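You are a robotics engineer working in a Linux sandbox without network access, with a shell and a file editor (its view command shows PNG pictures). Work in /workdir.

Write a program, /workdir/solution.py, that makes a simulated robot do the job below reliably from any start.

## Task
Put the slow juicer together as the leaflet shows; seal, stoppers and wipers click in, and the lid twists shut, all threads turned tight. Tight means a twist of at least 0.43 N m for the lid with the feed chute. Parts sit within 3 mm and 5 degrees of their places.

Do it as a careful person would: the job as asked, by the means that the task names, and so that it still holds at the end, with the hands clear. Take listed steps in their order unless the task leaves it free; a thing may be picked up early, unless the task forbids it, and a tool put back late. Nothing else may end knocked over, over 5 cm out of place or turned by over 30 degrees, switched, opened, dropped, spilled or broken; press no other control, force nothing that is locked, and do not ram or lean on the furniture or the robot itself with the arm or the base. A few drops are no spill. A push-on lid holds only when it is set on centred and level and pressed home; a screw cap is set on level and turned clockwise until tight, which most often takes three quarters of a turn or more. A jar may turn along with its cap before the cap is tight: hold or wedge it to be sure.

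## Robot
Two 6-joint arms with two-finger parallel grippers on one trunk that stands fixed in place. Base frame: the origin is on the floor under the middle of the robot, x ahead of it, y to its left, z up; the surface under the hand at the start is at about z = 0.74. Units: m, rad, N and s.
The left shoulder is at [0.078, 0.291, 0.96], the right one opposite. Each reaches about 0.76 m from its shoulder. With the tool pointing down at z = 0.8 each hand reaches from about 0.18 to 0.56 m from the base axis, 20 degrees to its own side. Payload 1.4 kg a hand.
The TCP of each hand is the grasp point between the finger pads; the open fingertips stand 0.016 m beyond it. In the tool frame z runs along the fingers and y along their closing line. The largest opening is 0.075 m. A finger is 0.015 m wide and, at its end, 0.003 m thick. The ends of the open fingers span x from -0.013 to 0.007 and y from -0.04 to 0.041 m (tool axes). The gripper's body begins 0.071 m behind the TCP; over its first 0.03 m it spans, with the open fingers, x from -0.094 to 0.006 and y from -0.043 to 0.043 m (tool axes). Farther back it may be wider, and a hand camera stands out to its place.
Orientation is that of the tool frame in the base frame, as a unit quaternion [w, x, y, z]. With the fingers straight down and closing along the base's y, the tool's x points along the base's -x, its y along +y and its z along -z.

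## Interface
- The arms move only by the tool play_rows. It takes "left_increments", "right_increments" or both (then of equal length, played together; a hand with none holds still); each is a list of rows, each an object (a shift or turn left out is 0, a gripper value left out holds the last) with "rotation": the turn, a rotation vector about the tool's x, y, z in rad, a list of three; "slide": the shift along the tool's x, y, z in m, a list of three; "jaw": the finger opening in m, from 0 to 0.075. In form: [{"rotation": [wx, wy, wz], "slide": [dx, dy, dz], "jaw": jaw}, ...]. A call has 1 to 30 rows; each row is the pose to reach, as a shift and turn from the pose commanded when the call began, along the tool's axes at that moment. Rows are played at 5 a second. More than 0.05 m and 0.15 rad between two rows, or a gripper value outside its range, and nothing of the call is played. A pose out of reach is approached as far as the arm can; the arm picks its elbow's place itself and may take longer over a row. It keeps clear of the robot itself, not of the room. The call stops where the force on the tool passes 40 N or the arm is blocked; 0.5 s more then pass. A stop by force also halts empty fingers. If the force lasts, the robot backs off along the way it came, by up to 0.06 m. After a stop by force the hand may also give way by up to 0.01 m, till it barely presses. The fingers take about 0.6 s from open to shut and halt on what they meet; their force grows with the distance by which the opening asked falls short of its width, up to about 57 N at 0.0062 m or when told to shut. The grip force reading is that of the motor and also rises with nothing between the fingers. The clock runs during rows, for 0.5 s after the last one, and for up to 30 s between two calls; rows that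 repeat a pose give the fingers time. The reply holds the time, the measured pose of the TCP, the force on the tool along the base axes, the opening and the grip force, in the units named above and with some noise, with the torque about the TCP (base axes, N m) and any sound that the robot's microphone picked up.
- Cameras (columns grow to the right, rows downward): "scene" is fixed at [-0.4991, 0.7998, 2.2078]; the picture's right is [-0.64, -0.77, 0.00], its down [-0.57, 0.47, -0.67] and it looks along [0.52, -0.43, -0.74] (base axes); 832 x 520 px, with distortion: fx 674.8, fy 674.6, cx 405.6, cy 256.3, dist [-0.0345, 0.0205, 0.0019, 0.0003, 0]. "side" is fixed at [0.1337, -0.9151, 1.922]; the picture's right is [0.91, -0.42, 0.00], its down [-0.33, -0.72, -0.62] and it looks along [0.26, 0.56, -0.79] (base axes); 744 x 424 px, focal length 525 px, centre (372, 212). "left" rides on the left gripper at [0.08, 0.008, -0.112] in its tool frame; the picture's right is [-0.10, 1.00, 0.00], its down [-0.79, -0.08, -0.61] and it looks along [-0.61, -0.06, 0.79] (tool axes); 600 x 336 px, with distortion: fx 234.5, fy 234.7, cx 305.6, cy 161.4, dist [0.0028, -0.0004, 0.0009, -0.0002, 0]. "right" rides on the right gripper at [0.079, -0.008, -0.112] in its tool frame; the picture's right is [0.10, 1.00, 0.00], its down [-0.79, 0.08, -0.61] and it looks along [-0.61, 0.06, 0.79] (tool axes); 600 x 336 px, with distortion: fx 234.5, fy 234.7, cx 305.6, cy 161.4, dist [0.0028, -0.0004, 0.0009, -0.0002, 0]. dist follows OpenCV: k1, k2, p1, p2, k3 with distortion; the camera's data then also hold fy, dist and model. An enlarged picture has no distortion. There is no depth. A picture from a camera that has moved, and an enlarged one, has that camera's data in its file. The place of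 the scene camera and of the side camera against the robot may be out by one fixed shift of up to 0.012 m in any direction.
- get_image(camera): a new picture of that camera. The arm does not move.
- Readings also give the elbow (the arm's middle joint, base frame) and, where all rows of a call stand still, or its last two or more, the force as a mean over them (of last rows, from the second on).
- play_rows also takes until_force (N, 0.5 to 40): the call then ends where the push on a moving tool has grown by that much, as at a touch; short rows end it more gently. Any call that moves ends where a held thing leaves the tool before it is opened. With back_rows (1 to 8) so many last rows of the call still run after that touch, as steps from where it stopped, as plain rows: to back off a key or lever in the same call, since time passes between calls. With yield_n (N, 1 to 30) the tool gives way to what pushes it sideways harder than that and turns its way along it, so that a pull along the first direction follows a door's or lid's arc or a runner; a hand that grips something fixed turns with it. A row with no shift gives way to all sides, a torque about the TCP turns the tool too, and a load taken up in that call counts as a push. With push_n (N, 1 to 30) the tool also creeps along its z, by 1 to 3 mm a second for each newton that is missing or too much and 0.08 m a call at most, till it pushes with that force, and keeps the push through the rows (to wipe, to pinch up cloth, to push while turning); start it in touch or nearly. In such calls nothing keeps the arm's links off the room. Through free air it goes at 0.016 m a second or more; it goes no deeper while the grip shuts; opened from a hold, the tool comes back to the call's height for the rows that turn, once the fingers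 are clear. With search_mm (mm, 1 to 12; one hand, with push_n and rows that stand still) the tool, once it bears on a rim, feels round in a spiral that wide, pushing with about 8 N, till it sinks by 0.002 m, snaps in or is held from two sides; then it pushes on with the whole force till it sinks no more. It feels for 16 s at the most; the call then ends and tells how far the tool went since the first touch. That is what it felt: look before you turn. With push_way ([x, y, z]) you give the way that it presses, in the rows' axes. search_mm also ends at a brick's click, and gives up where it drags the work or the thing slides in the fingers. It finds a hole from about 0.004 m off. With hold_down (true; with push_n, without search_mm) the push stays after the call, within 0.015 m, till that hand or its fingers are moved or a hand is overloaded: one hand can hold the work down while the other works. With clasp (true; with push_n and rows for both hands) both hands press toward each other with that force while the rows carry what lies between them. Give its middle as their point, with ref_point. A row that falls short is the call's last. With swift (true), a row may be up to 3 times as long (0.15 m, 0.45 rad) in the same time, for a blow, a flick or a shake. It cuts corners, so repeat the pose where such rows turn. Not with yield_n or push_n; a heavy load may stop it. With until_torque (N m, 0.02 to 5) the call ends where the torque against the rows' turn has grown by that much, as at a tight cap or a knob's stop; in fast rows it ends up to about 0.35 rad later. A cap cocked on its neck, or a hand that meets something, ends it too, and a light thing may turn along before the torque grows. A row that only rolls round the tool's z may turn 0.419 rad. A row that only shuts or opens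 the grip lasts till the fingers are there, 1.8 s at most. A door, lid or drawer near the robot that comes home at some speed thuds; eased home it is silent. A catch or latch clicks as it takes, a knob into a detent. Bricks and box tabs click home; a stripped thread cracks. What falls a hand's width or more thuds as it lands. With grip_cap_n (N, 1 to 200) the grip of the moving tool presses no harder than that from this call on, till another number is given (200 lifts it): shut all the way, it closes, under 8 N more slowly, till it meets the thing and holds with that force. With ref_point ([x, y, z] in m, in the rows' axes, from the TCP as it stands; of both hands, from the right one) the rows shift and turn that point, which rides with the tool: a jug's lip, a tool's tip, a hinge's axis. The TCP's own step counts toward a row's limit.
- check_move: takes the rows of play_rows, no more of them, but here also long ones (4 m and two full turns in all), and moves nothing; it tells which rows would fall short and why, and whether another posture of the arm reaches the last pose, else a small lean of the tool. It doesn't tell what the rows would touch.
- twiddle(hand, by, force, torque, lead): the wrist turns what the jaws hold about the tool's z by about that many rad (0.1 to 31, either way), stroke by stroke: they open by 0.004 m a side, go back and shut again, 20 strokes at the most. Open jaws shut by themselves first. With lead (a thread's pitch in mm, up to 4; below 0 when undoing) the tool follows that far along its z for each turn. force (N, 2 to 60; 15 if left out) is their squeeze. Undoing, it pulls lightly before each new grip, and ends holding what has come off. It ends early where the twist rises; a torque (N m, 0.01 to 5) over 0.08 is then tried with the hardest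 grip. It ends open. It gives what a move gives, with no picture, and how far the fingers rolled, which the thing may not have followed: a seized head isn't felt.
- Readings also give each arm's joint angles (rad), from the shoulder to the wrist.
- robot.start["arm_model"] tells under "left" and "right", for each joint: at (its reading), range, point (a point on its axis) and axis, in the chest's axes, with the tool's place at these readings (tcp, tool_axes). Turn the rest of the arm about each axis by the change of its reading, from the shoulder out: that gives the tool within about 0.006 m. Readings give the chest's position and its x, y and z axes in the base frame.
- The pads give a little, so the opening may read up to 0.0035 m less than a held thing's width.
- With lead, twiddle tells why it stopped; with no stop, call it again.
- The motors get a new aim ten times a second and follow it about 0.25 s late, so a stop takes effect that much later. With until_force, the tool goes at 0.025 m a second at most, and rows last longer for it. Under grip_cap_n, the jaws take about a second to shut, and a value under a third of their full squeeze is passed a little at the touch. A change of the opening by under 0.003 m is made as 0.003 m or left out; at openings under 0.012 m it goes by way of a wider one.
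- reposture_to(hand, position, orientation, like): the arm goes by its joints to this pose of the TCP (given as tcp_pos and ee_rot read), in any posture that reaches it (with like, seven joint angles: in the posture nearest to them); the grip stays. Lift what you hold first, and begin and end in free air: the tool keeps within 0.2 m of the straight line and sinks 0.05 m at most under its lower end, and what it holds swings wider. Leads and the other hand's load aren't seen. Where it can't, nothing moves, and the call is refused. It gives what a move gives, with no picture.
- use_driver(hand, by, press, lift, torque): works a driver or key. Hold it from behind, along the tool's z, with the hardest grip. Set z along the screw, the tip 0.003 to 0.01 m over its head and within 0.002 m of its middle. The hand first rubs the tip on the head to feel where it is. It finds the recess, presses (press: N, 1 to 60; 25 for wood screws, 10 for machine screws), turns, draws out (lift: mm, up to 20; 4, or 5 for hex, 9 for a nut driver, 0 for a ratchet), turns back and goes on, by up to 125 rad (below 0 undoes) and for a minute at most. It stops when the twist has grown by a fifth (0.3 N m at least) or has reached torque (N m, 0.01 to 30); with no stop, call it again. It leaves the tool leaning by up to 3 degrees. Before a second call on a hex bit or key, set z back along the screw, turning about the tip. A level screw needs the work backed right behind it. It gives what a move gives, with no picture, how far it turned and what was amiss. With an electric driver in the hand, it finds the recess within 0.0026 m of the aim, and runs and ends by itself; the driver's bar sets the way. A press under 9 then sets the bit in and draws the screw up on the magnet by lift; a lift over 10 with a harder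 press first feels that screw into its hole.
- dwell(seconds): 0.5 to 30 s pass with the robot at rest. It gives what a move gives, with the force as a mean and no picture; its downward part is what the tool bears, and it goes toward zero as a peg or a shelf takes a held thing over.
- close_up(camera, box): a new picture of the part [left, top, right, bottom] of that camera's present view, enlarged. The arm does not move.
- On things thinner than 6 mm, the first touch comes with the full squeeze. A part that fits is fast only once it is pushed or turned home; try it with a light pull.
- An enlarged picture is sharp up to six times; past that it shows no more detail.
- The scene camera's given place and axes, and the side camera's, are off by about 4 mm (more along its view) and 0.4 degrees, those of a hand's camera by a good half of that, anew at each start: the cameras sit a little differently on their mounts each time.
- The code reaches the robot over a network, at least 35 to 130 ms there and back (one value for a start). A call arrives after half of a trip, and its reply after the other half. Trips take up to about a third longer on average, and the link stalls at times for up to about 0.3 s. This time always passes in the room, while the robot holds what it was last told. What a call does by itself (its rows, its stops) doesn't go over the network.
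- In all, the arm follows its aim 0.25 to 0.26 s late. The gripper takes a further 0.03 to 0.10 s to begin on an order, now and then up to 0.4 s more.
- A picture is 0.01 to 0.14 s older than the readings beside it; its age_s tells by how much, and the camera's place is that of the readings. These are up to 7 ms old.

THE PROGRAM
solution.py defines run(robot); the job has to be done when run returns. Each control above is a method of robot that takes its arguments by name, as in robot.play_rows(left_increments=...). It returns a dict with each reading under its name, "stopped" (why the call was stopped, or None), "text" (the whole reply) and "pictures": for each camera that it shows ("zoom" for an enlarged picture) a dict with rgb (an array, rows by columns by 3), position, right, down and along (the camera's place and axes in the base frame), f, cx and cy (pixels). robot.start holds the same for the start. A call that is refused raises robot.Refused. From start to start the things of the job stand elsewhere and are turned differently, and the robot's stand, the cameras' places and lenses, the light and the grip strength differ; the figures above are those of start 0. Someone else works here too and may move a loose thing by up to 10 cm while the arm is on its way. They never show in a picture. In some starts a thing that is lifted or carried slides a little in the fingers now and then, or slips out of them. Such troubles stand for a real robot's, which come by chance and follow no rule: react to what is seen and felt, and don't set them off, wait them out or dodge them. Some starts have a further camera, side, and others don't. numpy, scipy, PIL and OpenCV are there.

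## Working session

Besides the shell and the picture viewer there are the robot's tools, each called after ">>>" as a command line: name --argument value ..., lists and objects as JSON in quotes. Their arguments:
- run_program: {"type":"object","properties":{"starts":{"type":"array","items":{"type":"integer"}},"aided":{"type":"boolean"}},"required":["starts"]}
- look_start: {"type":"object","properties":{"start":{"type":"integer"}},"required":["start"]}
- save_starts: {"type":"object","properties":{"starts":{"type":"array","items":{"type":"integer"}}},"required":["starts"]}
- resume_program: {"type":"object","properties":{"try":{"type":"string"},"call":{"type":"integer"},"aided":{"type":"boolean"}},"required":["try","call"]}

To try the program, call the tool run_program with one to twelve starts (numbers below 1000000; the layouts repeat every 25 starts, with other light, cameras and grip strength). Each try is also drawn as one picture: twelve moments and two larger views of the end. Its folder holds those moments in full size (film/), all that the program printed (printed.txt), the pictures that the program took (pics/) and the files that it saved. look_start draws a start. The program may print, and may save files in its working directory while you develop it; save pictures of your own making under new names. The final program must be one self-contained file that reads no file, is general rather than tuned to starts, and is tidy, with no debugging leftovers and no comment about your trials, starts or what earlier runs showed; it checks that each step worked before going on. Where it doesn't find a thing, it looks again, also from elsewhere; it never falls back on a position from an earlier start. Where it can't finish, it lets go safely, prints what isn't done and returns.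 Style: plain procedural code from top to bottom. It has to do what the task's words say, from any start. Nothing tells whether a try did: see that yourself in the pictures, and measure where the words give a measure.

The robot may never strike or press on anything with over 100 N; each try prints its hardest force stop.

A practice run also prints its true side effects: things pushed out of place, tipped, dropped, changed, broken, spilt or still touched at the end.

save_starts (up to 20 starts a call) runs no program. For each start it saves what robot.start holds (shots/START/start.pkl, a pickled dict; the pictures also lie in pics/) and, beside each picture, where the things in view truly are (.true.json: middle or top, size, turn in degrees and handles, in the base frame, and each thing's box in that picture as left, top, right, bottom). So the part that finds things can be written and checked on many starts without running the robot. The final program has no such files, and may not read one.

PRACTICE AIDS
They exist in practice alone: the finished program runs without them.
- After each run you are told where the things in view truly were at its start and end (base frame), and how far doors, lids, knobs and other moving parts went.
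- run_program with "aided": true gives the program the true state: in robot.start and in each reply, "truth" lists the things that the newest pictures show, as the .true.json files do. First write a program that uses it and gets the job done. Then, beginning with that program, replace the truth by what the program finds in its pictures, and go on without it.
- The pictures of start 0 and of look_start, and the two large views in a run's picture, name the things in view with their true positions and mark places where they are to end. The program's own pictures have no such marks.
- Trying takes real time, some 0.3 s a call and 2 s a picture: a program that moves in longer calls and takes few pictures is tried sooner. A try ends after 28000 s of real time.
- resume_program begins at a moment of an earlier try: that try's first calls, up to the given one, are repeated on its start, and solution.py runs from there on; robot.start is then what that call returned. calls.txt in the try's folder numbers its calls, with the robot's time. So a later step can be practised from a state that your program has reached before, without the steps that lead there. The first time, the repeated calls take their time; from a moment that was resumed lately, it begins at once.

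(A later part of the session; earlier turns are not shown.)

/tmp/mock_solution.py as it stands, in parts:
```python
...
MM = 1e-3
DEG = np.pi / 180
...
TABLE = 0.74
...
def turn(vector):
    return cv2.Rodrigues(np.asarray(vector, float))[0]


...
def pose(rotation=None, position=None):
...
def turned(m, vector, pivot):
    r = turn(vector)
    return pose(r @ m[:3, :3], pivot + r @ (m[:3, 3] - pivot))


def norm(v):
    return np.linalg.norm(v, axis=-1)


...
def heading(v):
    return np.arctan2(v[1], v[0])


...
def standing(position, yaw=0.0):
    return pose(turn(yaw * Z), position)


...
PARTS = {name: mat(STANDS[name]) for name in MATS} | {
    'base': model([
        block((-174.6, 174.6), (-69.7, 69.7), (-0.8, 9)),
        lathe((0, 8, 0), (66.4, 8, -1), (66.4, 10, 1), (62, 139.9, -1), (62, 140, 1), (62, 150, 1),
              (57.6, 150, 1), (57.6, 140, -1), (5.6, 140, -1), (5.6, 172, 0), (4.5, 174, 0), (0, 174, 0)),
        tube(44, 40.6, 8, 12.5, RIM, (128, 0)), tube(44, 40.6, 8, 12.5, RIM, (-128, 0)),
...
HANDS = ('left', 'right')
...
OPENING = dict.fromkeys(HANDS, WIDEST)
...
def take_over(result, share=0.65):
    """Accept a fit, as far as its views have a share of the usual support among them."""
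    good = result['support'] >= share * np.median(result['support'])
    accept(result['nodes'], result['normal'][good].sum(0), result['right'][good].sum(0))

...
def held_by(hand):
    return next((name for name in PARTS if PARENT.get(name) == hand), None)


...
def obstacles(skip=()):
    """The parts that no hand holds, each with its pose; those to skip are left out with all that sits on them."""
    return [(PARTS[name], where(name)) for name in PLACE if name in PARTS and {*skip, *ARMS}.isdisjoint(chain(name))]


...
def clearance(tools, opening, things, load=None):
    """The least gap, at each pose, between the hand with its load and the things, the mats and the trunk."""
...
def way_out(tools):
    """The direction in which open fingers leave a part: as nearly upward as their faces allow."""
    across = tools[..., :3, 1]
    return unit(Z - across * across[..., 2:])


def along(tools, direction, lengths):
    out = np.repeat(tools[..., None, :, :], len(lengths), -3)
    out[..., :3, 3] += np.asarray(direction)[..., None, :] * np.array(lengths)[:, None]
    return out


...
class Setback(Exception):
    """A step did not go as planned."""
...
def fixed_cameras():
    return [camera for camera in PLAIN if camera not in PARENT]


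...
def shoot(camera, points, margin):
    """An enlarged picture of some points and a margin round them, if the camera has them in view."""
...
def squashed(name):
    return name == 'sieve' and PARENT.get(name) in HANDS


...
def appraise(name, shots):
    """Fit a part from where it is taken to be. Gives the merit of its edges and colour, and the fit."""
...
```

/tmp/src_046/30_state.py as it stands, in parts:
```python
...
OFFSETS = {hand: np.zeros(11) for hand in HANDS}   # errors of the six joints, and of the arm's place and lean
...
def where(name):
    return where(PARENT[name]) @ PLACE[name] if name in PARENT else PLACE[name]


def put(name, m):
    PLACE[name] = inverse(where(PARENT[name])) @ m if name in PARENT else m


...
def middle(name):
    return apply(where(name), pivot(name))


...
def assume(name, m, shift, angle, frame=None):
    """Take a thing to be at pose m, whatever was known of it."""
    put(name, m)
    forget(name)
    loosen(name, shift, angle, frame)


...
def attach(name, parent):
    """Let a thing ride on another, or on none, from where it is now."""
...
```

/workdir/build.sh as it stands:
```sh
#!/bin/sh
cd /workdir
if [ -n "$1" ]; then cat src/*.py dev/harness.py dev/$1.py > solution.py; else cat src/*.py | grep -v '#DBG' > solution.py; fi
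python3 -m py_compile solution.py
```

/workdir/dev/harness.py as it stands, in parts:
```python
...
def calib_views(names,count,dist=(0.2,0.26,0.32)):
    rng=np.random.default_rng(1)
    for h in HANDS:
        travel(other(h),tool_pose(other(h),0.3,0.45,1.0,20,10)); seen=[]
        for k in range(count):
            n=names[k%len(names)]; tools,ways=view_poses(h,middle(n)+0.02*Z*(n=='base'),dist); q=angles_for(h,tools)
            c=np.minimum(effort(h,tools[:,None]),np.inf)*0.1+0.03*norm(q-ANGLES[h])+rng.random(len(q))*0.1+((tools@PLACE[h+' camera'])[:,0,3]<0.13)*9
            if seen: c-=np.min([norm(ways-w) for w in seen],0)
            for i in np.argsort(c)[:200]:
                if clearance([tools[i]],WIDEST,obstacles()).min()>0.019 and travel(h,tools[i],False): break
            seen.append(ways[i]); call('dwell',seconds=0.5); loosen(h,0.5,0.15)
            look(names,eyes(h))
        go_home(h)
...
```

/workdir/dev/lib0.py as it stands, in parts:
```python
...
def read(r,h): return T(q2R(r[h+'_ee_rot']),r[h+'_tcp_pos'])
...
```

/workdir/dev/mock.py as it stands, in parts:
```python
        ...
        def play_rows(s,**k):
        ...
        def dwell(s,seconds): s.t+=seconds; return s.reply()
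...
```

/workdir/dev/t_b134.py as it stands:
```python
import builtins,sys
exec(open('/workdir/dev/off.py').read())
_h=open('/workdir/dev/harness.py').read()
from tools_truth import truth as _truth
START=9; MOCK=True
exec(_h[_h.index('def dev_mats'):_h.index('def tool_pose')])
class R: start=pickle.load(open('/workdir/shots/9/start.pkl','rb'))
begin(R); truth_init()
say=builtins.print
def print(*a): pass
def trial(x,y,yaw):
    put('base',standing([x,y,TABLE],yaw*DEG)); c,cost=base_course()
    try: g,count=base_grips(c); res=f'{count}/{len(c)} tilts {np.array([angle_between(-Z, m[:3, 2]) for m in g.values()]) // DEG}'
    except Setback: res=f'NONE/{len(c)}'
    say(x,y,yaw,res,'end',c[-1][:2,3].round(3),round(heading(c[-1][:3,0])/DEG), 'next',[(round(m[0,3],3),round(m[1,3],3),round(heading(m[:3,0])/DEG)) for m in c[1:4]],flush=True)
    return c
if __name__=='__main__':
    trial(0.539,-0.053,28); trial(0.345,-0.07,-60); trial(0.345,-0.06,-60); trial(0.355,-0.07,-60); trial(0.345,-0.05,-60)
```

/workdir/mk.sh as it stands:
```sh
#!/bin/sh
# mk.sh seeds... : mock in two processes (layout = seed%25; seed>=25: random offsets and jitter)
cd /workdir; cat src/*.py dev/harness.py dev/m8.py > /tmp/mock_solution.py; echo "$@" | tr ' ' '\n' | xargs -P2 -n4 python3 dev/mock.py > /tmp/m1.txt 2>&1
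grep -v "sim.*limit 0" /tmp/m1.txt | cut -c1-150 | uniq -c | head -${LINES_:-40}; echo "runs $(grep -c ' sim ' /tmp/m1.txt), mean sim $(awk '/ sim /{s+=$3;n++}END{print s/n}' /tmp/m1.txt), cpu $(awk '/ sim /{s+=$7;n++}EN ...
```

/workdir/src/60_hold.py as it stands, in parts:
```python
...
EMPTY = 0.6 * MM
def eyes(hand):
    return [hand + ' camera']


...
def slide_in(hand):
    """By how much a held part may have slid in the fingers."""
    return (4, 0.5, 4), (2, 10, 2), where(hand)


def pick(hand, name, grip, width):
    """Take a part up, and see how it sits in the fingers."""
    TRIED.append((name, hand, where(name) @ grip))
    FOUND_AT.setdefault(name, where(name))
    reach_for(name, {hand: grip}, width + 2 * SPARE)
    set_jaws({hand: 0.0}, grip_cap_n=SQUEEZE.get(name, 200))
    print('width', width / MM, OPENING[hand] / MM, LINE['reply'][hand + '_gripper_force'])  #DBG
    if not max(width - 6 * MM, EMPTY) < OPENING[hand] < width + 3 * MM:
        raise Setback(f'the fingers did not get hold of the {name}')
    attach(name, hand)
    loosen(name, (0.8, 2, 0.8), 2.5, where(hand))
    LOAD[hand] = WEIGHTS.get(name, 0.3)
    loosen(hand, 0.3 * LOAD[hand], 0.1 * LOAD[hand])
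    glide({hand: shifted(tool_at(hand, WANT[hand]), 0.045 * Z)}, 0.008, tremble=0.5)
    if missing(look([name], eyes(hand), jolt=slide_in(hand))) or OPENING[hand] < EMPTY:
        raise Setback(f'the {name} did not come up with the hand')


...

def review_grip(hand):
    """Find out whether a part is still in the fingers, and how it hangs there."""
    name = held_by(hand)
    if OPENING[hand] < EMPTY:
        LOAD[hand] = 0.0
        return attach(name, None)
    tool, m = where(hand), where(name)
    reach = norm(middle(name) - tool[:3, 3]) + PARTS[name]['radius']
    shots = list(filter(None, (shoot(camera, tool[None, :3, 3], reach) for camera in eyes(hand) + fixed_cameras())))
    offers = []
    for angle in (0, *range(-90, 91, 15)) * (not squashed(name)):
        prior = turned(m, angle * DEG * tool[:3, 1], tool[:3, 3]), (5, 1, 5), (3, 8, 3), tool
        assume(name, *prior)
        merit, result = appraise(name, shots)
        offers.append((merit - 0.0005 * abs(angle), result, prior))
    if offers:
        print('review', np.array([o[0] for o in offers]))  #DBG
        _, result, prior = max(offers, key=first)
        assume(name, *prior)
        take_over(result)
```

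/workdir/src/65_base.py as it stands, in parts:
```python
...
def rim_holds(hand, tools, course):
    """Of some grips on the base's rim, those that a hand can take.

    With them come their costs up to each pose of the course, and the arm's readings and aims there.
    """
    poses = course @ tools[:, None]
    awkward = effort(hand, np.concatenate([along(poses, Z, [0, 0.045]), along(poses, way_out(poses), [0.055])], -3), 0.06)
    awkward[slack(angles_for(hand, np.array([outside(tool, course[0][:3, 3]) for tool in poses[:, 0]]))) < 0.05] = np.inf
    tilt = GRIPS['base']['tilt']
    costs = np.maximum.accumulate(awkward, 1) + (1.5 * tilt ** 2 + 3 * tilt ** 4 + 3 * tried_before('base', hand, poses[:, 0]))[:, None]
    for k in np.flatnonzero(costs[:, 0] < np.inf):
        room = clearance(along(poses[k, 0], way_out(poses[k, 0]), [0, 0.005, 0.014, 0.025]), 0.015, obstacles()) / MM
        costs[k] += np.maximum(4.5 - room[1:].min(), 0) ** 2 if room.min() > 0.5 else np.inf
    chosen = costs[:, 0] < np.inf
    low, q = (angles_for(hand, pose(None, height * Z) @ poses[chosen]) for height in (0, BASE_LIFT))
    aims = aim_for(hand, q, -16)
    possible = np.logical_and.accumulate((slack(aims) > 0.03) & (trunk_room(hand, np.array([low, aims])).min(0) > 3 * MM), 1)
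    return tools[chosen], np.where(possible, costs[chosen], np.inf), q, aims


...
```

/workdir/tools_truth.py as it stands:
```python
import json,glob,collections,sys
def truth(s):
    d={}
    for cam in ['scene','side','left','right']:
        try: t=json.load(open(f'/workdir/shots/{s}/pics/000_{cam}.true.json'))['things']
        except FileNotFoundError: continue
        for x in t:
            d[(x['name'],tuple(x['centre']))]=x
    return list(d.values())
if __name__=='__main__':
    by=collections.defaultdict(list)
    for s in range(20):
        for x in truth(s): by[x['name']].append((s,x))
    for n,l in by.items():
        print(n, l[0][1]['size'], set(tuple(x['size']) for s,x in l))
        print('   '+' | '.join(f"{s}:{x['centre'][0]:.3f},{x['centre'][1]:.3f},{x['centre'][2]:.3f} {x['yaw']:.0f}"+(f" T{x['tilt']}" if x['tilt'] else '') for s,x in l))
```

View /workdir/v/a.png

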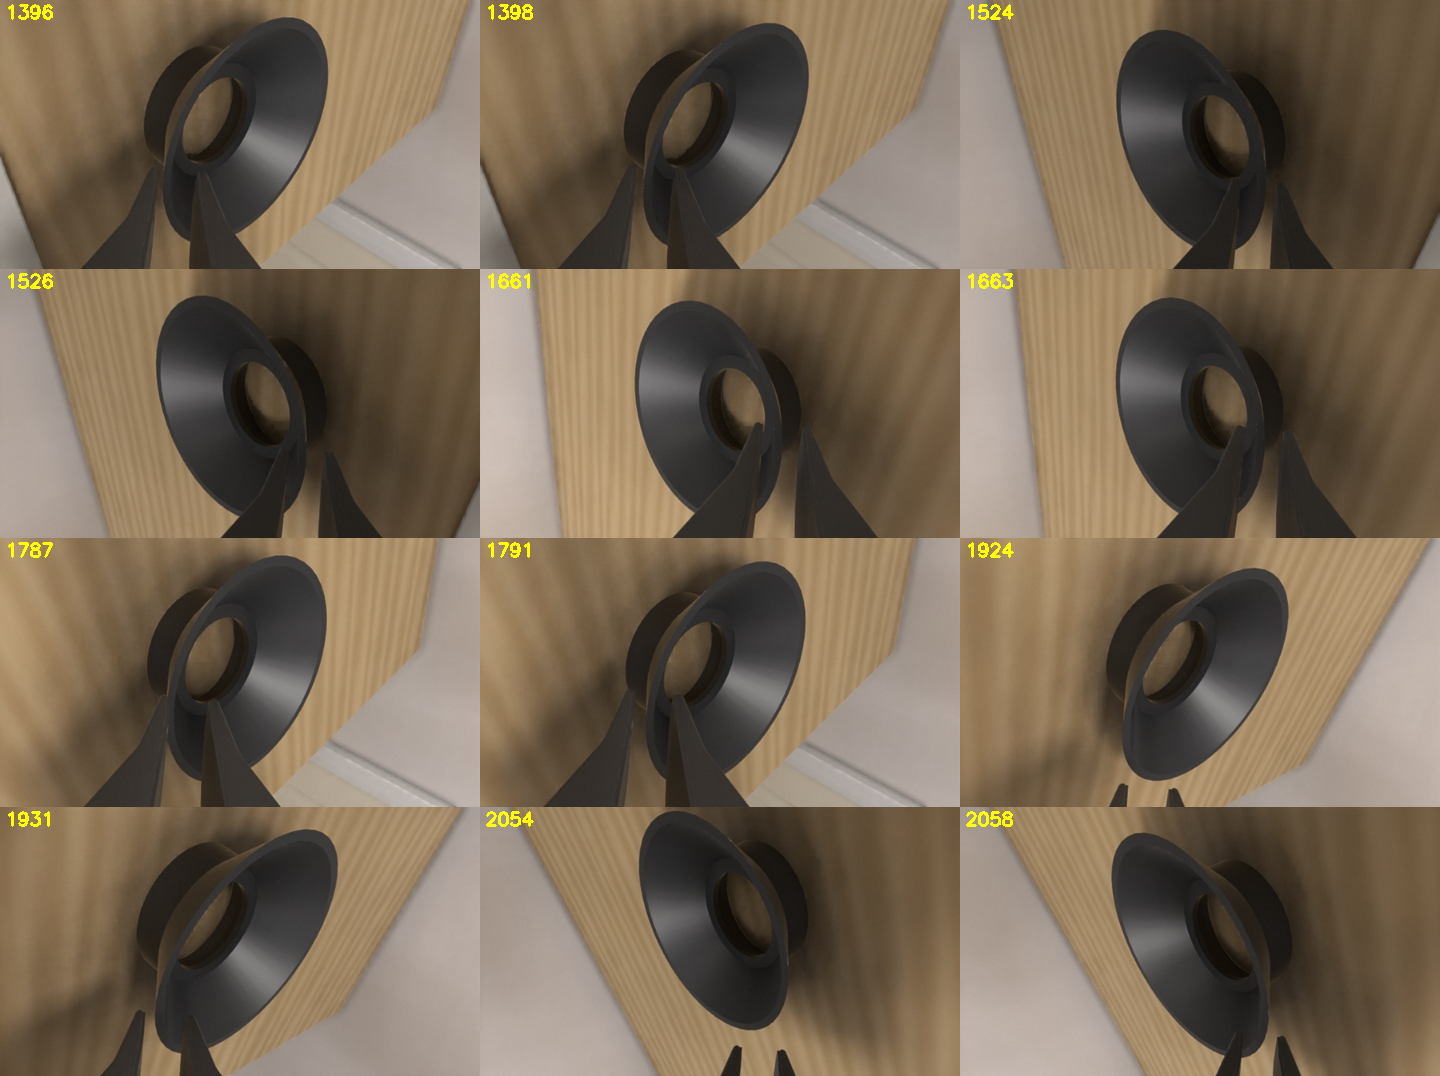

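```bash
cd /workdir && for f in runs/0[2-4]*/log.txt; do grep -h "PART funnel\|width 2.7" $f | cut -c1-110 | tr '\n' ' ' | sed "s|^|$(echo $f | cut -c6-17) |"; echo; done | grep funnel | cut -c1-330; sed -i 's/^begin(R); truth_init()/call=lambda *a,**k: R.start\nLINE["reply"]=R.start\nrenew_aim=lambda h: None\nbegin(R); truth_init()/' dev/t_b134.py; python3 dev/t_b134.py; head -c 600 runs/051_start135/calls.txt; cat runs/051_start135/pics/1398_zoom.json
```

```text
033_start1/l [807 1178] PART funnel right seat True tilts [30. 41.] [ 0.3  -0.01  1.01] [ 0.01 -0.    1.  ] [819 1199] width 2.7 2.9 52.4 
035_start50/ [1352 1365] PART funnel right seat True tilts [41. 40.] [ 0.34 -0.06  1.01] [0.   0.02 1.  ] [1380 1388] width 2.7 2.4 57.0 
035_start53/ [1540 1383] PART funnel right seat True tilts [27. 41.] [0.3  0.02 1.01] [0. 0. 1.] [1565 1399] width 2.7 2.7 56.9 
036_start57/ [1403 1321] PART funnel right seat True tilts [41. 41.] [ 0.29 -0.01  1.01] [-0.01 -0.    1.  ] [1432 1343] width 2.7 2.2 58.9 
036_start68/ [1463 1350] PART funnel right seat True tilts [41. 42.] [0.37 0.04 1.01] [ 0.   -0.02  1.  ] [1488 1366] width 2.7 1.6 54.3 
036_start78/ [1468 1292] PART funnel right seat True tilts [27. 41.] [0.3  0.02 1.01] [-0.  0.  1.] [1498 1316] width 2.7 2.5 56.9 
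038_start67/ [2270 2036] PART funnel right seat True tilts [30. 42.] [ 0.34 -0.08  1.01] [0.   0.01 1.  ] [2297 2055] width 2.7 3.4 51.6 
040_start39/ [1812 1736] PART funnel right seat True tilts [60. 74.] [ 0.45 -0.02  1.01] [-0.    0.02  1.  ] [1840 1758] width 2.7 3.8 51.1 
040_start81/ [1463 1323] PART funnel right seat True tilts [41. 41.] [ 0.39 -0.05  1.01] [-0.  0.  1.] [1491 1345] width 2.7 1.2999999999999998 59.2 
040_start82/ [1315 1272] PART funnel right seat True tilts [41. 41.] [0.3  0.01 1.01] [-0.  0.  1.] [1342 1291] width 2.7 3.0 59.6 
040_start83/ [1371 1310] PART funnel right seat True tilts [41. 40.] [0.32 0.02 1.01] [-0.  0.  1.] [1396 1326] width 2.7 3.0 55.1 
044_start101 [2306 1988] PART funnel right seat True tilts [30. 41.] [ 0.32 -0.01  1.01] [-0. -0.  1.] [2331 2003] width 2.7 1.1 51.9 
044_start102 [2076 1958] PART funnel right seat True tilts [31. 41.] [ 0.32 -0.08  1.01] [-0.  0.  1.] [2103 1976] width 2.7 3.0999999999999996 50.5 
044_start104 [1972 1737] PART funnel right seat True tilts [42. 42.] [ 0.32 -0.1   1.01] [-0. -0.  1.] [1999 1756] width 2.7 1.7 51.1 [2100 1842] PART funnel right seat True tilts [41. 41.] [ 0.32 -0.1   1.01] [-0. -0.  1.] [2125 1857] width 2.7 2.0999999999999996 50.8 
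044_start109 [2677 2569] PART funnel right seat True tilts [41. 40.] [ 0.34 -0.08  1.01] [0.   0.02 1.  ] [2705 2592] width 2.7 0.8 50.6 
045_start110 [2259 2204] PART funnel right seat True tilts [41. 40.] [0.32 0.02 1.01] [0. 0. 1.] [2284 2222] width 2.7 1.9 60.5 
045_start112 [2963 2977] PART funnel right seat True tilts [41. 41.] [0.32 0.03 1.01] [0. 0. 1.] [2990 3001] width 2.7 2.8 50.7 
045_start127 [1520 1332] PART funnel right seat True tilts [31. 41.] [ 0.33 -0.09  1.01] [0.   0.01 1.  ] [1549 1352] width 2.7 3.0 51.3 
046_start115 [1483 1410] PART funnel right seat True tilts [42. 41.] [0.32 0.01 1.01] [-0.  0.  1.] [1513 1435] width 2.7 2.8 58.4 
046_start116 [1937 1936] PART funnel right seat True tilts [40. 40.] [ 0.4  -0.05  1.01] [ 0. -0.  1.] [1968 1965] width 2.7 1.0 54.2 
046_start119 [1330 1216] PART funnel right seat True tilts [46. 60.] [0.4  0.08 1.01] [0. 0. 1.] [1361 1242] width 2.7 2.3 51.3 
047_start138 [1447 1354] PART funnel right seat True tilts [41. 42.] [0.32 0.   1.01] [-0.   -0.02  1.  ] [1472 1372] width 2.7 2.5 57.6 
0.539 -0.053 28 NONE/25 end [ 0.33 -0.07] -90 next [(np.float64(0.533), np.float64(-0.053), 29), (np.float64(0.522), np.float64(-0.053), 30), (np.float64(0.512), np.float64(-0.053), 30)]
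0.345 -0.07 -60 NONE/6 end [ 0.33 -0.07] -90 next [(np.float64(0.341), np.float64(-0.071), -65), (np.float64(0.332), np.float64(-0.073), -75), (np.float64(0.327), np.float64(-0.073), -85)]
0.345 -0.06 -60 NONE/6 end [ 0.33 -0.07] -90 next [(np.float64(0.341), np.float64(-0.066), -65), (np.float64(0.332), np.float64(-0.073), -75), (np.float64(0.327), np.float64(-0.073), -85)]
0.355 -0.07 -60 NONE/7 end [ 0.33 -0.07] -90 next [(np.float64(0.351), np.float64(-0.071), -60), (np.float64(0.342), np.float64(-0.073), -65), (np.float64(0.332), np.float64(-0.073), -75)]
0.345 -0.05 -60 NONE/7 end [ 0.33 -0.07] -90 next [(np.float64(0.341), np.float64(-0.051), -60), (np.float64(0.332), np.float64(-0.058), -65), (np.float64(0.322), np.float64(-0.068), -75)]
1 0.8 s reposture_to
2 1.6 s reposture_to
3 1.6 s close_up
4 1.9 s close_up
5 2.0 s check_move
6 6.4 s play_rows
7 6.5 s check_move
8 9.9 s play_rows
9 10.0 s close_up
10 10.1 s close_up
11 10.2 s close_up
12 10.3 s close_up
13 10.5 s close_up
14 10.6 s close_up
15 10.7 s close_up
16 10.8 s close_up
17 10.9 s close_up
18 11.0 s close_up
19 11.1 s close_up
20 11.2 s close_up
21 11.3 s check_move
22 16.0 s play_rows
23 17.1 s dwell
24 17.1 s close_up
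25 17.2 s close_up
26 17.3 s close_up
27 17.4 s check_move
28 20.2 s play_rows
29 21.3 s dwell
30 21.4 s close_up
31 21.5 s close_up
32 21.6 s clos{"position": [0.609, -0.316, 0.8789], "right": [0.7206, -0.1738, 0.6712], "down": [-0.6105, -0.618, 0.4954], "along": [0.3286, -0.7668, -0.5514], "f": 585.5, "cx": 217.9, "cy": 283.0, "age_s": 0.025}
```

```bash
cd /workdir && cat > solution.py <<'E'
import numpy as np
from scipy.spatial.transform import Rotation
def run(robot):
    def show(tag, r, h='right'): print(tag, r[h+'_opening'], r[h+'_gripper_force'], r.get('stopped')); return r
    r = show('start', robot.start)
    for cap in (200, 30, 20, 200):
        show(('shut', cap), robot.play_rows(right_increments=[{'jaw': 0.0}], grip_cap_n=cap))
        show('  dwell', robot.dwell(seconds=0.5))
        show('  open', robot.play_rows(right_increments=[{'jaw': 0.013}]))
    r = show(('shut', 25), robot.play_rows(right_increments=[{'jaw': 0.0}], grip_cap_n=25))
    robot.get_image(camera='right')
    q = r['right_ee_rot']; up = Rotation.from_quat([*q[1:], q[0]]).as_matrix()[2]
    show('lift', robot.play_rows(right_increments=[{'slide': (up * 0.008 * k).tolist(), 'rotation': [0.01 * (-1) ** k] * 3, 'jaw': 0.0} for k in range(1, 9)]))
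    robot.get_image(camera='right')
    show('shake', robot.play_rows(right_increments=[{'slide': (up * 0.004 * (k % 2)).tolist(), 'rotation': [0.02 * (-1) ** k] * 3} for k in range(20)] + [{'slide': [0, 0, 0]}]))
    robot.get_image(camera='right')
    show('full', robot.play_rows(right_increments=[{'jaw': 0.0}] * 3, grip_cap_n=200))
    for cap in (200, 25):
        show(('empty', cap), robot.play_rows(left_increments=[{'jaw': 0.0}], grip_cap_n=cap), 'left')
        show('  dwell', robot.dwell(seconds=0.5), 'left')
        robot.play_rows(left_increments=[{'jaw': 0.013}])
E
sed -i 's/^begin(R); truth_init()/begin(R); truth_init(); OPENING.update(left=0.015,right=0.015)/' dev/t_b134.py; python3 dev/t_b134.py | sed 's/np.float64//g'; for w in 2.5 4.0 4.4; do echo "w $w:" $(grep -h "width $w " runs/04*/log.txt | awk '{printf "%.1f\n",$5}' | sort -n | tr '\n' ' '); done; grep -n EMPTY src/*.py | cut -c1-170; grep -n "def begin" -A25 src/50_look.py
```

```text
0.539 -0.053 28 12/25 tilts [50. 20.] end [ 0.33 -0.07] -90 next [((0.533), (-0.053), 29), ((0.522), (-0.053), 30), ((0.512), (-0.053), 30)]
0.345 -0.07 -60 6/6 tilts [30. 20.] end [ 0.33 -0.07] -90 next [((0.341), (-0.071), -65), ((0.332), (-0.073), -75), ((0.327), (-0.073), -85)]
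0.345 -0.06 -60 6/6 tilts [30. 20.] end [ 0.33 -0.07] -90 next [((0.341), (-0.066), -65), ((0.332), (-0.073), -75), ((0.327), (-0.073), -85)]
0.355 -0.07 -60 7/7 tilts [20. 35.] end [ 0.33 -0.07] -90 next [((0.351), (-0.071), -60), ((0.342), (-0.073), -65), ((0.332), (-0.073), -75)]
0.345 -0.05 -60 7/7 tilts [30. 20.] end [ 0.33 -0.07] -90 next [((0.341), (-0.051), -60), ((0.332), (-0.058), -65), ((0.322), (-0.068), -75)]
w 2.5: 1.2 1.3 1.3 1.3 1.3 1.4 1.4 1.5 1.5 1.6 1.6 1.6 1.6 1.7 2.8 3.0 3.0 3.1 3.1 3.1 3.1 3.2 3.2 3.2 3.3 3.4 3.4 3.5 3.5 3.5 3.5 3.5 3.5 3.5 3.5 3.6 3.6 3.6 3.6 3.6 3.7 3.7 3.7 3.7 3.7 3.8 3.8 3.8 3.8 3.8 3.8 3.8 3.9 4.1 4.1 4.2 4.2 4.3
w 4.0: 2.4 2.5 2.6 2.7 2.8 2.9 3.0 3.1 3.2 3.2 3.2 3.2 3.4 3.5 3.6 3.6 3.6 3.6 3.7 3.7 3.7 3.7 3.8 3.8 3.9 4.0 4.0 4.0 4.1 4.1 4.2 4.2 4.2 4.3 4.3 4.4 4.4 4.4 4.6 4.8 4.8 4.8 4.8 4.8 4.8 4.8 5.0 5.0 5.0 5.0 5.1 6.0
w 4.4: 3.5 3.5 3.6 3.6 3.6 3.7
src/60_hold.py:7:EMPTY = 0.6 * MM
src/60_hold.py:91:    if not max(width - 6 * MM, EMPTY) < OPENING[hand] < width + 3 * MM:
src/60_hold.py:98:    if missing(look([name], eyes(hand), jolt=slide_in(hand))) or OPENING[hand] < EMPTY:
src/60_hold.py:177:    if OPENING[hand] < EMPTY:
src/65_base.py:119:        LOAD.update({hand: 0.0 for hand in HANDS if OPENING[hand] < EMPTY})
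src/65_base.py:136:            if min(OPENING.values()) < EMPTY:
src/65_base.py:165:        if not all(EMPTY < OPENING[hand] < 8 * MM for hand in HANDS):
src/70_seat.py:81:        if missing(look_in(name, cameras, slide_in(hand))) or OPENING[hand] < EMPTY:
10:def begin(robot):
11-    """Set up what is known of the robot and its cameras."""
12-    LINE.update(robot=robot, reply=robot.start)
13-    for hand in HANDS:
14-        arm, read = hand + ' arm', read_pose(robot.start, hand)
15-        PARENT.update({hand: arm, hand + ' camera': hand})
16-        PLACE[hand], TRIM[hand], LOAD[hand] = np.eye(4), np.zeros(6), 0.0
17-        track(hand, joints(hand, read))
18-        causes = np.diag([0.4 * DEG] * 3 + [2.2 * DEG] * 3 + [3.5 * MM] * 3 + [0.7 * DEG] * 2)
19-        causes[6, 1:4] = 4.6 * MM / DEG * np.diag(causes)[1:4]
20-        DOUBT[np.ix_(SLOT[arm], SLOT[arm])] = causes @ causes.T
21-        MOUNT[hand] = PLACE[hand + ' camera'] = inverse(read) @ camera_pose(robot.start['pictures'][hand])
22-        loosen(hand + ' camera', 2.3, 0.22)
23-    for hand in HANDS:
24-        renew_aim(hand)
25-    for name, picture in robot.start['pictures'].items():
26-        camera = name + ' camera' * (name in HANDS)
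27-        if name not in HANDS:
28-            assume(camera, camera_pose(picture), 9, 0.45)
29-        PLAIN[camera] = dict(blank_shot(picture, camera), name=name)
30-
31-
32-def fixed_cameras():
33-    return [camera for camera in PLAIN if camera not in PARENT]
34-
35-
```

>>> resume_program --try "051_start135" --call 1343

```text
start 135: the program ran to its end; ended at 1278 s after 25 calls; force stops 0; side effects: juicer funnel is still touched; picture: runs/052_start135/film.png
truly, at the start (base frame, m): juicer motor base middle [0.479, 0.081, 0.827], turned 8.0 degrees; juice beaker middle [0.408, -0.255, 0.795], turned -168.0 degrees; foam sieve middle [0.323, -0.352, 0.762], turned 167.0 degrees; pulp cup middle [0.492, -0.411, 0.8], turned -32.0 degrees; cleaning brush middle [0.27, -0.275, 0.765], turned -8.0 degrees; juicing drum middle [0.556, 0.366, 0.786], turned -94.0 degrees; wiper frame middle [0.414, 0.52, 0.77], turned 1.0 degrees; steel strainer middle [0.405, 0.274, 0.777], turned 102.0 degrees; auger middle [0.24, -0.461, 0.773], turned 16.0 degrees; feed funnel middle [0.71, -0.437, 0.758], turned -29.0 degrees; food pusher middle [0.386, -0.507, 0.797], turned -53.0 degrees; shaft seal middle [0.274, 0.533, 0.76], turned 19.0 degrees; juice stopper middle [0.266, 0.387, 0.761], turned -43.0 degrees; pulp stopper middle [0.313, 0.287, 0.761], turned 124.0 degrees; silicone wiper middle [0.268, 0.329, 0.775], turned -94.0 degrees; silicone wiper middle [0.264, 0.274, 0.775], turned -94.0 degrees
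truly, at the end (base frame, m): juicer motor base middle [0.326, 0.025, 0.827], turned -89.0 degrees; juice beaker middle [0.322, 0.152, 0.797], turned -119.0 degrees; foam sieve middle [0.322, 0.151, 0.839], turned 63.0 degrees; pulp cup middle [0.323, -0.103, 0.802], turned 47.0 degrees; cleaning brush middle [0.271, -0.055, 0.813], turned 90.0 degrees; juicing drum middle [0.329, 0.026, 0.918], turned -91.0 degrees; wiper frame middle [0.322, 0.027, 0.917], turned -91.0 degrees; steel strainer middle [0.323, 0.028, 0.924], turned 72.0 degrees; auger middle [0.323, 0.026, 0.93], turned 156.0 degrees; feed funnel middle [0.713, -0.44, 0.81], turned -35.0 degrees; food pusher middle [0.386, -0.507, 0.797], turned -53.0 degrees; shaft seal middle [0.323, 0.027, 0.893], turned -107.0 degrees; juice stopper middle [0.325, 0.123, 0.927], turned -171.0 degrees; pulp stopper middle [0.321, -0.069, 0.927], turned 154.0 degrees; silicone wiper middle [0.321, -0.026, 0.927], turned 89.0 degrees; silicone wiper middle [0.323, 0.08, 0.927], turned 89.0 degrees
start 0.0123 0.3 None
('shut', 200) 0.0001 57.9 None
  dwell 0.0001 57.9 None
  open 0.0132 0.1 None
('shut', 30) 0.0003 60.1 None
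  dwell 0.0003 60.4 None
  open 0.0133 0.0 None
('shut', 20) 0.0006 38.8 None
  dwell 0.0006 38.9 None
  open 0.0126 0.0 None
('shut', 200) 0.0006 59.6 None
  dwell 0.0006 60.1 None
  open 0.0126 0.0 None
('shut', 25) 0.0006 59.7 None
lift 0.0006 59.9 None
shake 0.0006 59.9 None
full 0.0006 60.1 None
('empty', 200) 0.0 43.1 None
  dwell 0.0 43.2 None
('empty', 25) 0.0 34.5 None
  dwell 0.0 34.8 None
```

```bash
cd /workdir && ./build.sh && cat src/25_robot.py | sed -n 1,99p
```

```text
# ---------------------------------------------------------------- the robot's arms and hands

HANDS = ('left', 'right')
SIDE = {'left': 1, 'right': -1}
UPPER_ARM = np.array([0, 0, 0.264])
FOREARM = np.array([-0.06, 0, 0.245])
WRIST = np.array([0, 0, 0.0739])
GRIPPER = np.array([0.044, 0, 0.1664])
LOWEST = np.array([-2.5, -1.536, 0.55, -1.536, -1.536, -2.06])
HIGHEST = np.array([2.5, 2.06, 3.054, 1.536, 1.536, 2.06])
AXES = (Z, Y, Y, Y, X, Z)
STRIDES = [pose(None, offset) for offset in (0 * X, 0.02 * X, UPPER_ARM, FOREARM, WRIST, 0 * X)]
SPINS = [np.pad(np.cross(np.eye(3), axis), (0, 1)) for axis in AXES]
WIDEST = 0.075


def finger(side):
    cuts = [(13.8, -5.8, -0.3, 2.7), (-12.9, -30.6, 0.8, 7.3), (-34, -46.4, 1.7, 15.9),
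            (-53, -92, 2.5, 23.6), (-68, -92, 2.5, 23.6)]
    part = model([convex((x, side * y, z) for z, back, *faces in pair for x in (back, 6.3) for y in faces)
                  for pair in zip(cuts, cuts[1:])], 2)
    c = part['creases']
    part['creases'] = c[((abs(c[:, 5]) > 0.5) | (c[:, 2] > 0.005)) & (c[:, 2] > -0.052) & (c[:, 0] > -0.04)]
    return part


FINGERS = {1: finger(1), -1: finger(-1)}
PALM = model([block((-94, 6), (-43, 43), (-90, -66)), block((-92, -14), (-30, 30), (-200, -90))], 4)
LENS = model([convex([(x, y, z) for y in (-22, 22) for x, z in ((70, -119), (89, -104), (104, -124), (85, -139))]),
              block((-14, 85), (-12, 12), (-138, -124))], 4)
LINK = model([block((-40, 40), (-42, 42), (-35, 290))], 15)
KNUCKLE = model([block((-40, 40), (-42, 42), (-15, 87)), block((-95, -40), (-30, 30), (45, 105))], 15)
TRUNK = model([block((-80, 155), (-425, 425), (700, 865))]
              + [lathe((0, 860, 0), (radius, 860, 0), (radius, top, 0), (0, top, 0), at=at)
                 for radius, top, at in ((45, 2200, (-40, 0)), (52, 1000, (60, 300)), (52, 1000, (60, -300)))], 50)


def shoulder(hand):
    return np.array([0.06, 0.3 * SIDE[hand], 0.96])


def links(hand, q):
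    """The frames of the arm's six joints, each after its own turn, and of the tool; q may be a stack."""
    frames = [pose(None, shoulder(hand))]
    for stride, spin, angle in zip(STRIDES, SPINS, np.moveaxis(q, -1, 0)[..., None, None]):
        frames.append(frames[-1] @ (stride + np.sin(angle) * spin + (1 - np.cos(angle)) * (spin @ spin)))
    return frames[1:] + [frames[-1] @ pose(None, GRIPPER)]


def jacobian(hand, q):
    *frames, tool = links(hand, q)
    axes = np.stack([frame[..., :3, :3] @ axis for frame, axis in zip(frames, AXES)], -2)
    levers = np.stack([(tool - frame)[..., :3, 3] for frame in frames], -2)
    return np.concatenate([np.cross(axes, levers), axes], -1).swapaxes(-1, -2)


def joints(hand, tools):
    """The joint angles for a tool pose, or for a stack of them."""
    r = tools[..., :3, :3]
    centre = tools[..., :3, 3] - r @ GRIPPER - shoulder(hand)
    q1 = np.arctan2(centre[..., 1], centre[..., 0])
    c, s = np.cos(q1)[..., None], np.sin(q1)[..., None]
    out, across = c * r[..., 0, :] + s * r[..., 1, :], c * r[..., 1, :] - s * r[..., 0, :]
    pitch = np.arctan2(out[..., 2], r[..., 2, 2]) % (2 * np.pi)
    u = norm(centre[..., :2]) - 0.02 - WRIST[2] * np.sin(pitch)
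    v = centre[..., 2] - WRIST[2] * np.cos(pitch)
    a, b = norm(UPPER_ARM), norm(FOREARM)
    cosine = (u * u + v * v - a * a - b * b) / (2 * a * b)
    bend = np.arccos(np.clip(cosine, -1, 1))
    q2 = np.arctan2(u, v) - np.arctan2(b * np.sin(bend), a + b * np.cos(bend))
    q3 = bend + np.arctan2(-FOREARM[0], FOREARM[2])
    return np.stack([q1, q2, q3, pitch - q2 - q3, -np.arcsin(np.clip(across[..., 2], -1, 1)),
                     np.arctan2(across[..., 0], across[..., 1])], -1)


def slack(q):
    """How far joint angles stay within their limits, and the wrist in front of the shoulder."""
    pitches = np.cumsum(q[..., 1:4], -1)
    ahead = np.sin(pitches) @ [UPPER_ARM[2], FOREARM[2], WRIST[2]] + np.cos(pitches[..., 1]) * FOREARM[0]
    return np.minimum(np.minimum((q - LOWEST) * [1, 1, 0.5, 1, 1, 1], HIGHEST - q).min(-1), 3 * (ahead - 0.03))


def read_pose(reply, hand):
    w, *xyz = reply[hand + '_ee_rot']
    return pose(Rotation.from_quat([*xyz, w]).as_matrix(), reply[hand + '_tcp_pos'])


def camera_pose(picture):
    axes = np.array([picture['right'], picture['down'], picture['along']]).T
    return pose(Rotation.from_matrix(axes).as_matrix(), picture['position'])


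def hand_solids(tool, opening):
    return [(PALM, tool)] + [(FINGERS[side], tool @ pose(None, side * opening / 2 * Y)) for side in (1, -1)]


def arm_solids(hand, q):
    frames = links(hand, q)
    return [(LINK, frames[1]), (LINK, frames[2] @ pose(turn(-0.08 * Y), -0.035 * X)), (KNUCKLE, frames[3])]
```

```bash
cd /workdir && python3 - <<'E'
s=open('dev/t_b134.py').read()
s=s.replace("def trial(x,y,yaw):","def trial(x,y,yaw,tilt=0):").replace("standing([x,y,TABLE],yaw*DEG))","standing([x,y,TABLE+0.175*abs(tilt)*DEG],yaw*DEG)@pose(turn(-tilt*DEG*Y),0*Z))")
s=s[:s.index("if __name__")]+'''
rng=np.random.default_rng(1)
for k in range(4):
    if k:
        for h in HANDS: OFFSETS[h][:]=rng.normal(size=11).clip(-2.1,2.1)*np.r_[[0.5*DEG]*3,[3*DEG]*3,[3.5*MM]*3,0.7*DEG,0.7*DEG]
    trial(0.345,-0.07,-60,1.2)
'''
open('dev/t_b134.py','w').write(s.replace(", 'next',[(round(m[0,3],3),round(m[1,3],3),round(heading(m[:3,0])/DEG)) for m in c[1:4]]",""))
E
echo before; python3 dev/t_b134.py
python3 - <<'E'
from dev.ed import *
sub('65',"""        room = clearance(along(poses[k, 0], way_out(poses[k, 0]), [0, 0.005, 0.014, 0.025]), 0.015, obstacles()) / MM
""","""        tool = where('base') @ tools[k]
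        room = clearance(along(tool, way_out(tool), [0, 0.005, 0.014, 0.025]), 0.015, obstacles()) / MM
""")
sub('60',"""EMPTY = 0.6 * MM
""","""EMPTY = 0.6 * MM
THIN = ('funnel',)   # the pads close round these walls as if nothing were between them
""")
sub('60',"""def pick(hand, name, grip, width):""","""def shut_empty(hand, name):
    \"\"\"Whether the opening shows that a part is not between the fingers.\"\"\"
    return OPENING[hand] < EMPTY and name not in THIN


def pick(hand, name, grip, width):""")
sub('60',"""    if not max(width - 6 * MM, EMPTY) < OPENING[hand] < width + 3 * MM:""","""    if shut_empty(hand, name) or not width - 6 * MM < OPENING[hand] < width + 3 * MM:""")
sub('60',"""jolt=slide_in(hand))) or OPENING[hand] < EMPTY:
        raise Setback(f'the {name} did not come up""","""jolt=slide_in(hand))) or shut_empty(hand, name):
        raise Setback(f'the {name} did not come up""")
sub('70',"""or OPENING[hand] < EMPTY:""","""or shut_empty(hand, name):""")
s=open('src/60_hold.py').read()
i=s.index("def review_grip")
s=s[:i]+'''def review_grip(hand):
    """Find out whether a part is still in the fingers, and how it hangs there."""
    name = held_by(hand)
    if shut_empty(hand, name):
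        return attach(name, None)
    tool, m = where(hand), where(name)
    reach = norm(middle(name) - tool[:3, 3]) + PARTS[name]['radius']
    shots = list(filter(None, (shoot(camera, tool[None, :3, 3], reach) for camera in eyes(hand) + fixed_cameras())))
    offers = []
    for angle in (0, *range(-90, 91, 15)) * (not squashed(name)):
        prior = turned(m, angle * DEG * tool[:3, 1], tool[:3, 3]), (5, 1, 5), (3, 8, 3), tool
        assume(name, *prior)
        merit, result = appraise(name, shots)
        offers.append((merit - 0.0005 * abs(angle), result, prior))
    if offers:
        print('review', np.array([o[0] for o in offers]))  #DBG
        merit, result, prior = max(offers, key=first)
        if OPENING[hand] < EMPTY and merit < SEEN_HELD:
            put(name, m)
            return attach(name, None)
        assume(name, *prior)
        take_over(result)
'''
s=s.replace("""as if nothing were between them
""","""as if nothing were between them
SEEN_HELD = 0.5      # the merit by which such a part counts as still held
""")
open('src/60_hold.py','w').write(s)
E
echo after; python3 dev/t_b134.py; grep -n "def attach" -A12 src/30_state.py; grep -n "def put" -A6 src/30_state.py;  grep -n "def assume" -A10 src/30_state.py; grep -n "def squashed" -A5 src/*.py; grep -n "review_grip" src/*.py; grep -h "review \[" runs/04*/log.txt | cut -c1-130 | head -12; grep -h "funnel:" runs/04[4-7]*/log.txt | grep " ri funnel" | awk '{print $5}' | cut -c8-11 | sort -n | tr '\n' ' ' | cut -c1-600
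```

```text
before
0.345 -0.07 -60 NONE/6 end [ 0.33 -0.07] -90
0.345 -0.07 -60 NONE/6 end [ 0.33 -0.07] -90
0.345 -0.07 -60 NONE/6 end [ 0.33 -0.07] -90
0.345 -0.07 -60 NONE/6 end [ 0.33 -0.07] -90
after
0.345 -0.07 -60 6/6 tilts [30. 20.] end [ 0.33 -0.07] -90
0.345 -0.07 -60 6/6 tilts [30. 20.] end [ 0.33 -0.07] -90
0.345 -0.07 -60 6/6 tilts [35. 15.] end [ 0.33 -0.07] -90
0.345 -0.07 -60 6/6 tilts [20. 35.] end [ 0.33 -0.07] -90
128:def attach(name, parent):
129-    """Let a thing ride on another, or on none, from where it is now."""
130-    nodes = nodes_of(name, parent)
131-    m, centre = where(name), middle(name)
132-    axes = m[:3, :3].T
133-    moves = slopes_of(nodes, name, parent, np.tile(centre, (3, 1)), axes)
134-    turns = slopes_of(nodes, name, parent, centre + axes[[1, 2, 0]], axes[[2, 0, 1]]) - moves[[2, 0, 1]]
135-    change = np.eye(len(DOUBT))
136-    change[np.ix_(SLOT[name], slots(nodes))] = np.vstack([moves, turns])
137-    DOUBT[:] = change @ DOUBT @ change.T
138-    PARENT.pop(name, None)
139-    if parent:
140-        PARENT[name] = parent
24:def put(name, m):
25-    PLACE[name] = inverse(where(PARENT[name])) @ m if name in PARENT else m
26-
27-
28-def pivot(name):
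29-    return PARTS[name]['middle'] if name in PARTS else np.zeros(3)
30-
97:def assume(name, m, shift, angle, frame=None):
98-    """Take a thing to be at pose m, whatever was known of it."""
99-    put(name, m)
100-    forget(name)
101-    loosen(name, shift, angle, frame)
102-
103-
104-def lose(name):
105-    """Give up what is known of a part's place."""
106-    PARENT.pop(name, None)
107-    PLACE.pop(name, None)
src/50_look.py:68:def squashed(name):
src/50_look.py-69-    return name == 'sieve' and PARENT.get(name) in HANDS
src/50_look.py-70-
src/50_look.py-71-
src/50_look.py-72-def usable(views):
src/50_look.py-73-    return [(shot, name) for shot, name in views
src/60_hold.py:181:def review_grip(hand):
src/90_run.py:14:            review_grip(hand)
[1249 1216] review [0.88 0.47 0.57 0.65 0.42 0.57 0.89 0.88 0.87 0.85 0.45 0.5  0.59 0.52]
[1298 1255] review [0.97 0.34 0.21 0.17 0.35 0.31 0.97 0.97 0.96 0.91 0.22 0.17 0.26 0.08]
[310 379] review [0.86 0.22 0.54 0.65 0.55 0.75 0.81 0.86 0.84 0.79 0.64 0.5  0.55 0.41]
[470 588] review [0.84 0.25 0.51 0.55 0.52 0.8  0.82 0.84 0.83 0.78 0.5  0.46 0.55 0.22]
[533 650] review [1.   0.12 0.31 0.35 0.4  0.92 0.99 1.   0.98 0.88 0.29 0.32 0.08 0.06]
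0.36 0.51 0.53 0.54 0.55 0.55 0.56 0.57 0.57 0.57 0.57 0.57 0.58 0.58 0.59 0.59 0.59 0.59 0.60 0.60 0.60 0.60 0.60 0.61 0.61 0.61 0.61 0.61 0.62 0.62 0.62 0.63 0.63 0.63 0.63 0.65 0.65 0.65 0.65 0.66 0.66 0.66 0.69 0.75 0.75 0.76 0.82 
```

```bash
cd /workdir && ./mk.sh 9 10 && ./build.sh && cp solution.py old/final_053.py; grep -c DBG solution.py; grep -n "shut_empty" solution.py
```

```text
runs 2, mean sim 979, cpu 37.5
0
2011:def shut_empty(hand, name):
2022:    if shut_empty(hand, name) or not width - 6 * MM < OPENING[hand] < width + 3 * MM:
2029:    if missing(look([name], eyes(hand), jolt=slide_in(hand))) or shut_empty(hand, name):
2107:    if shut_empty(hand, name):
2371:        if missing(look_in(name, cameras, slide_in(hand))) or shut_empty(hand, name):
```

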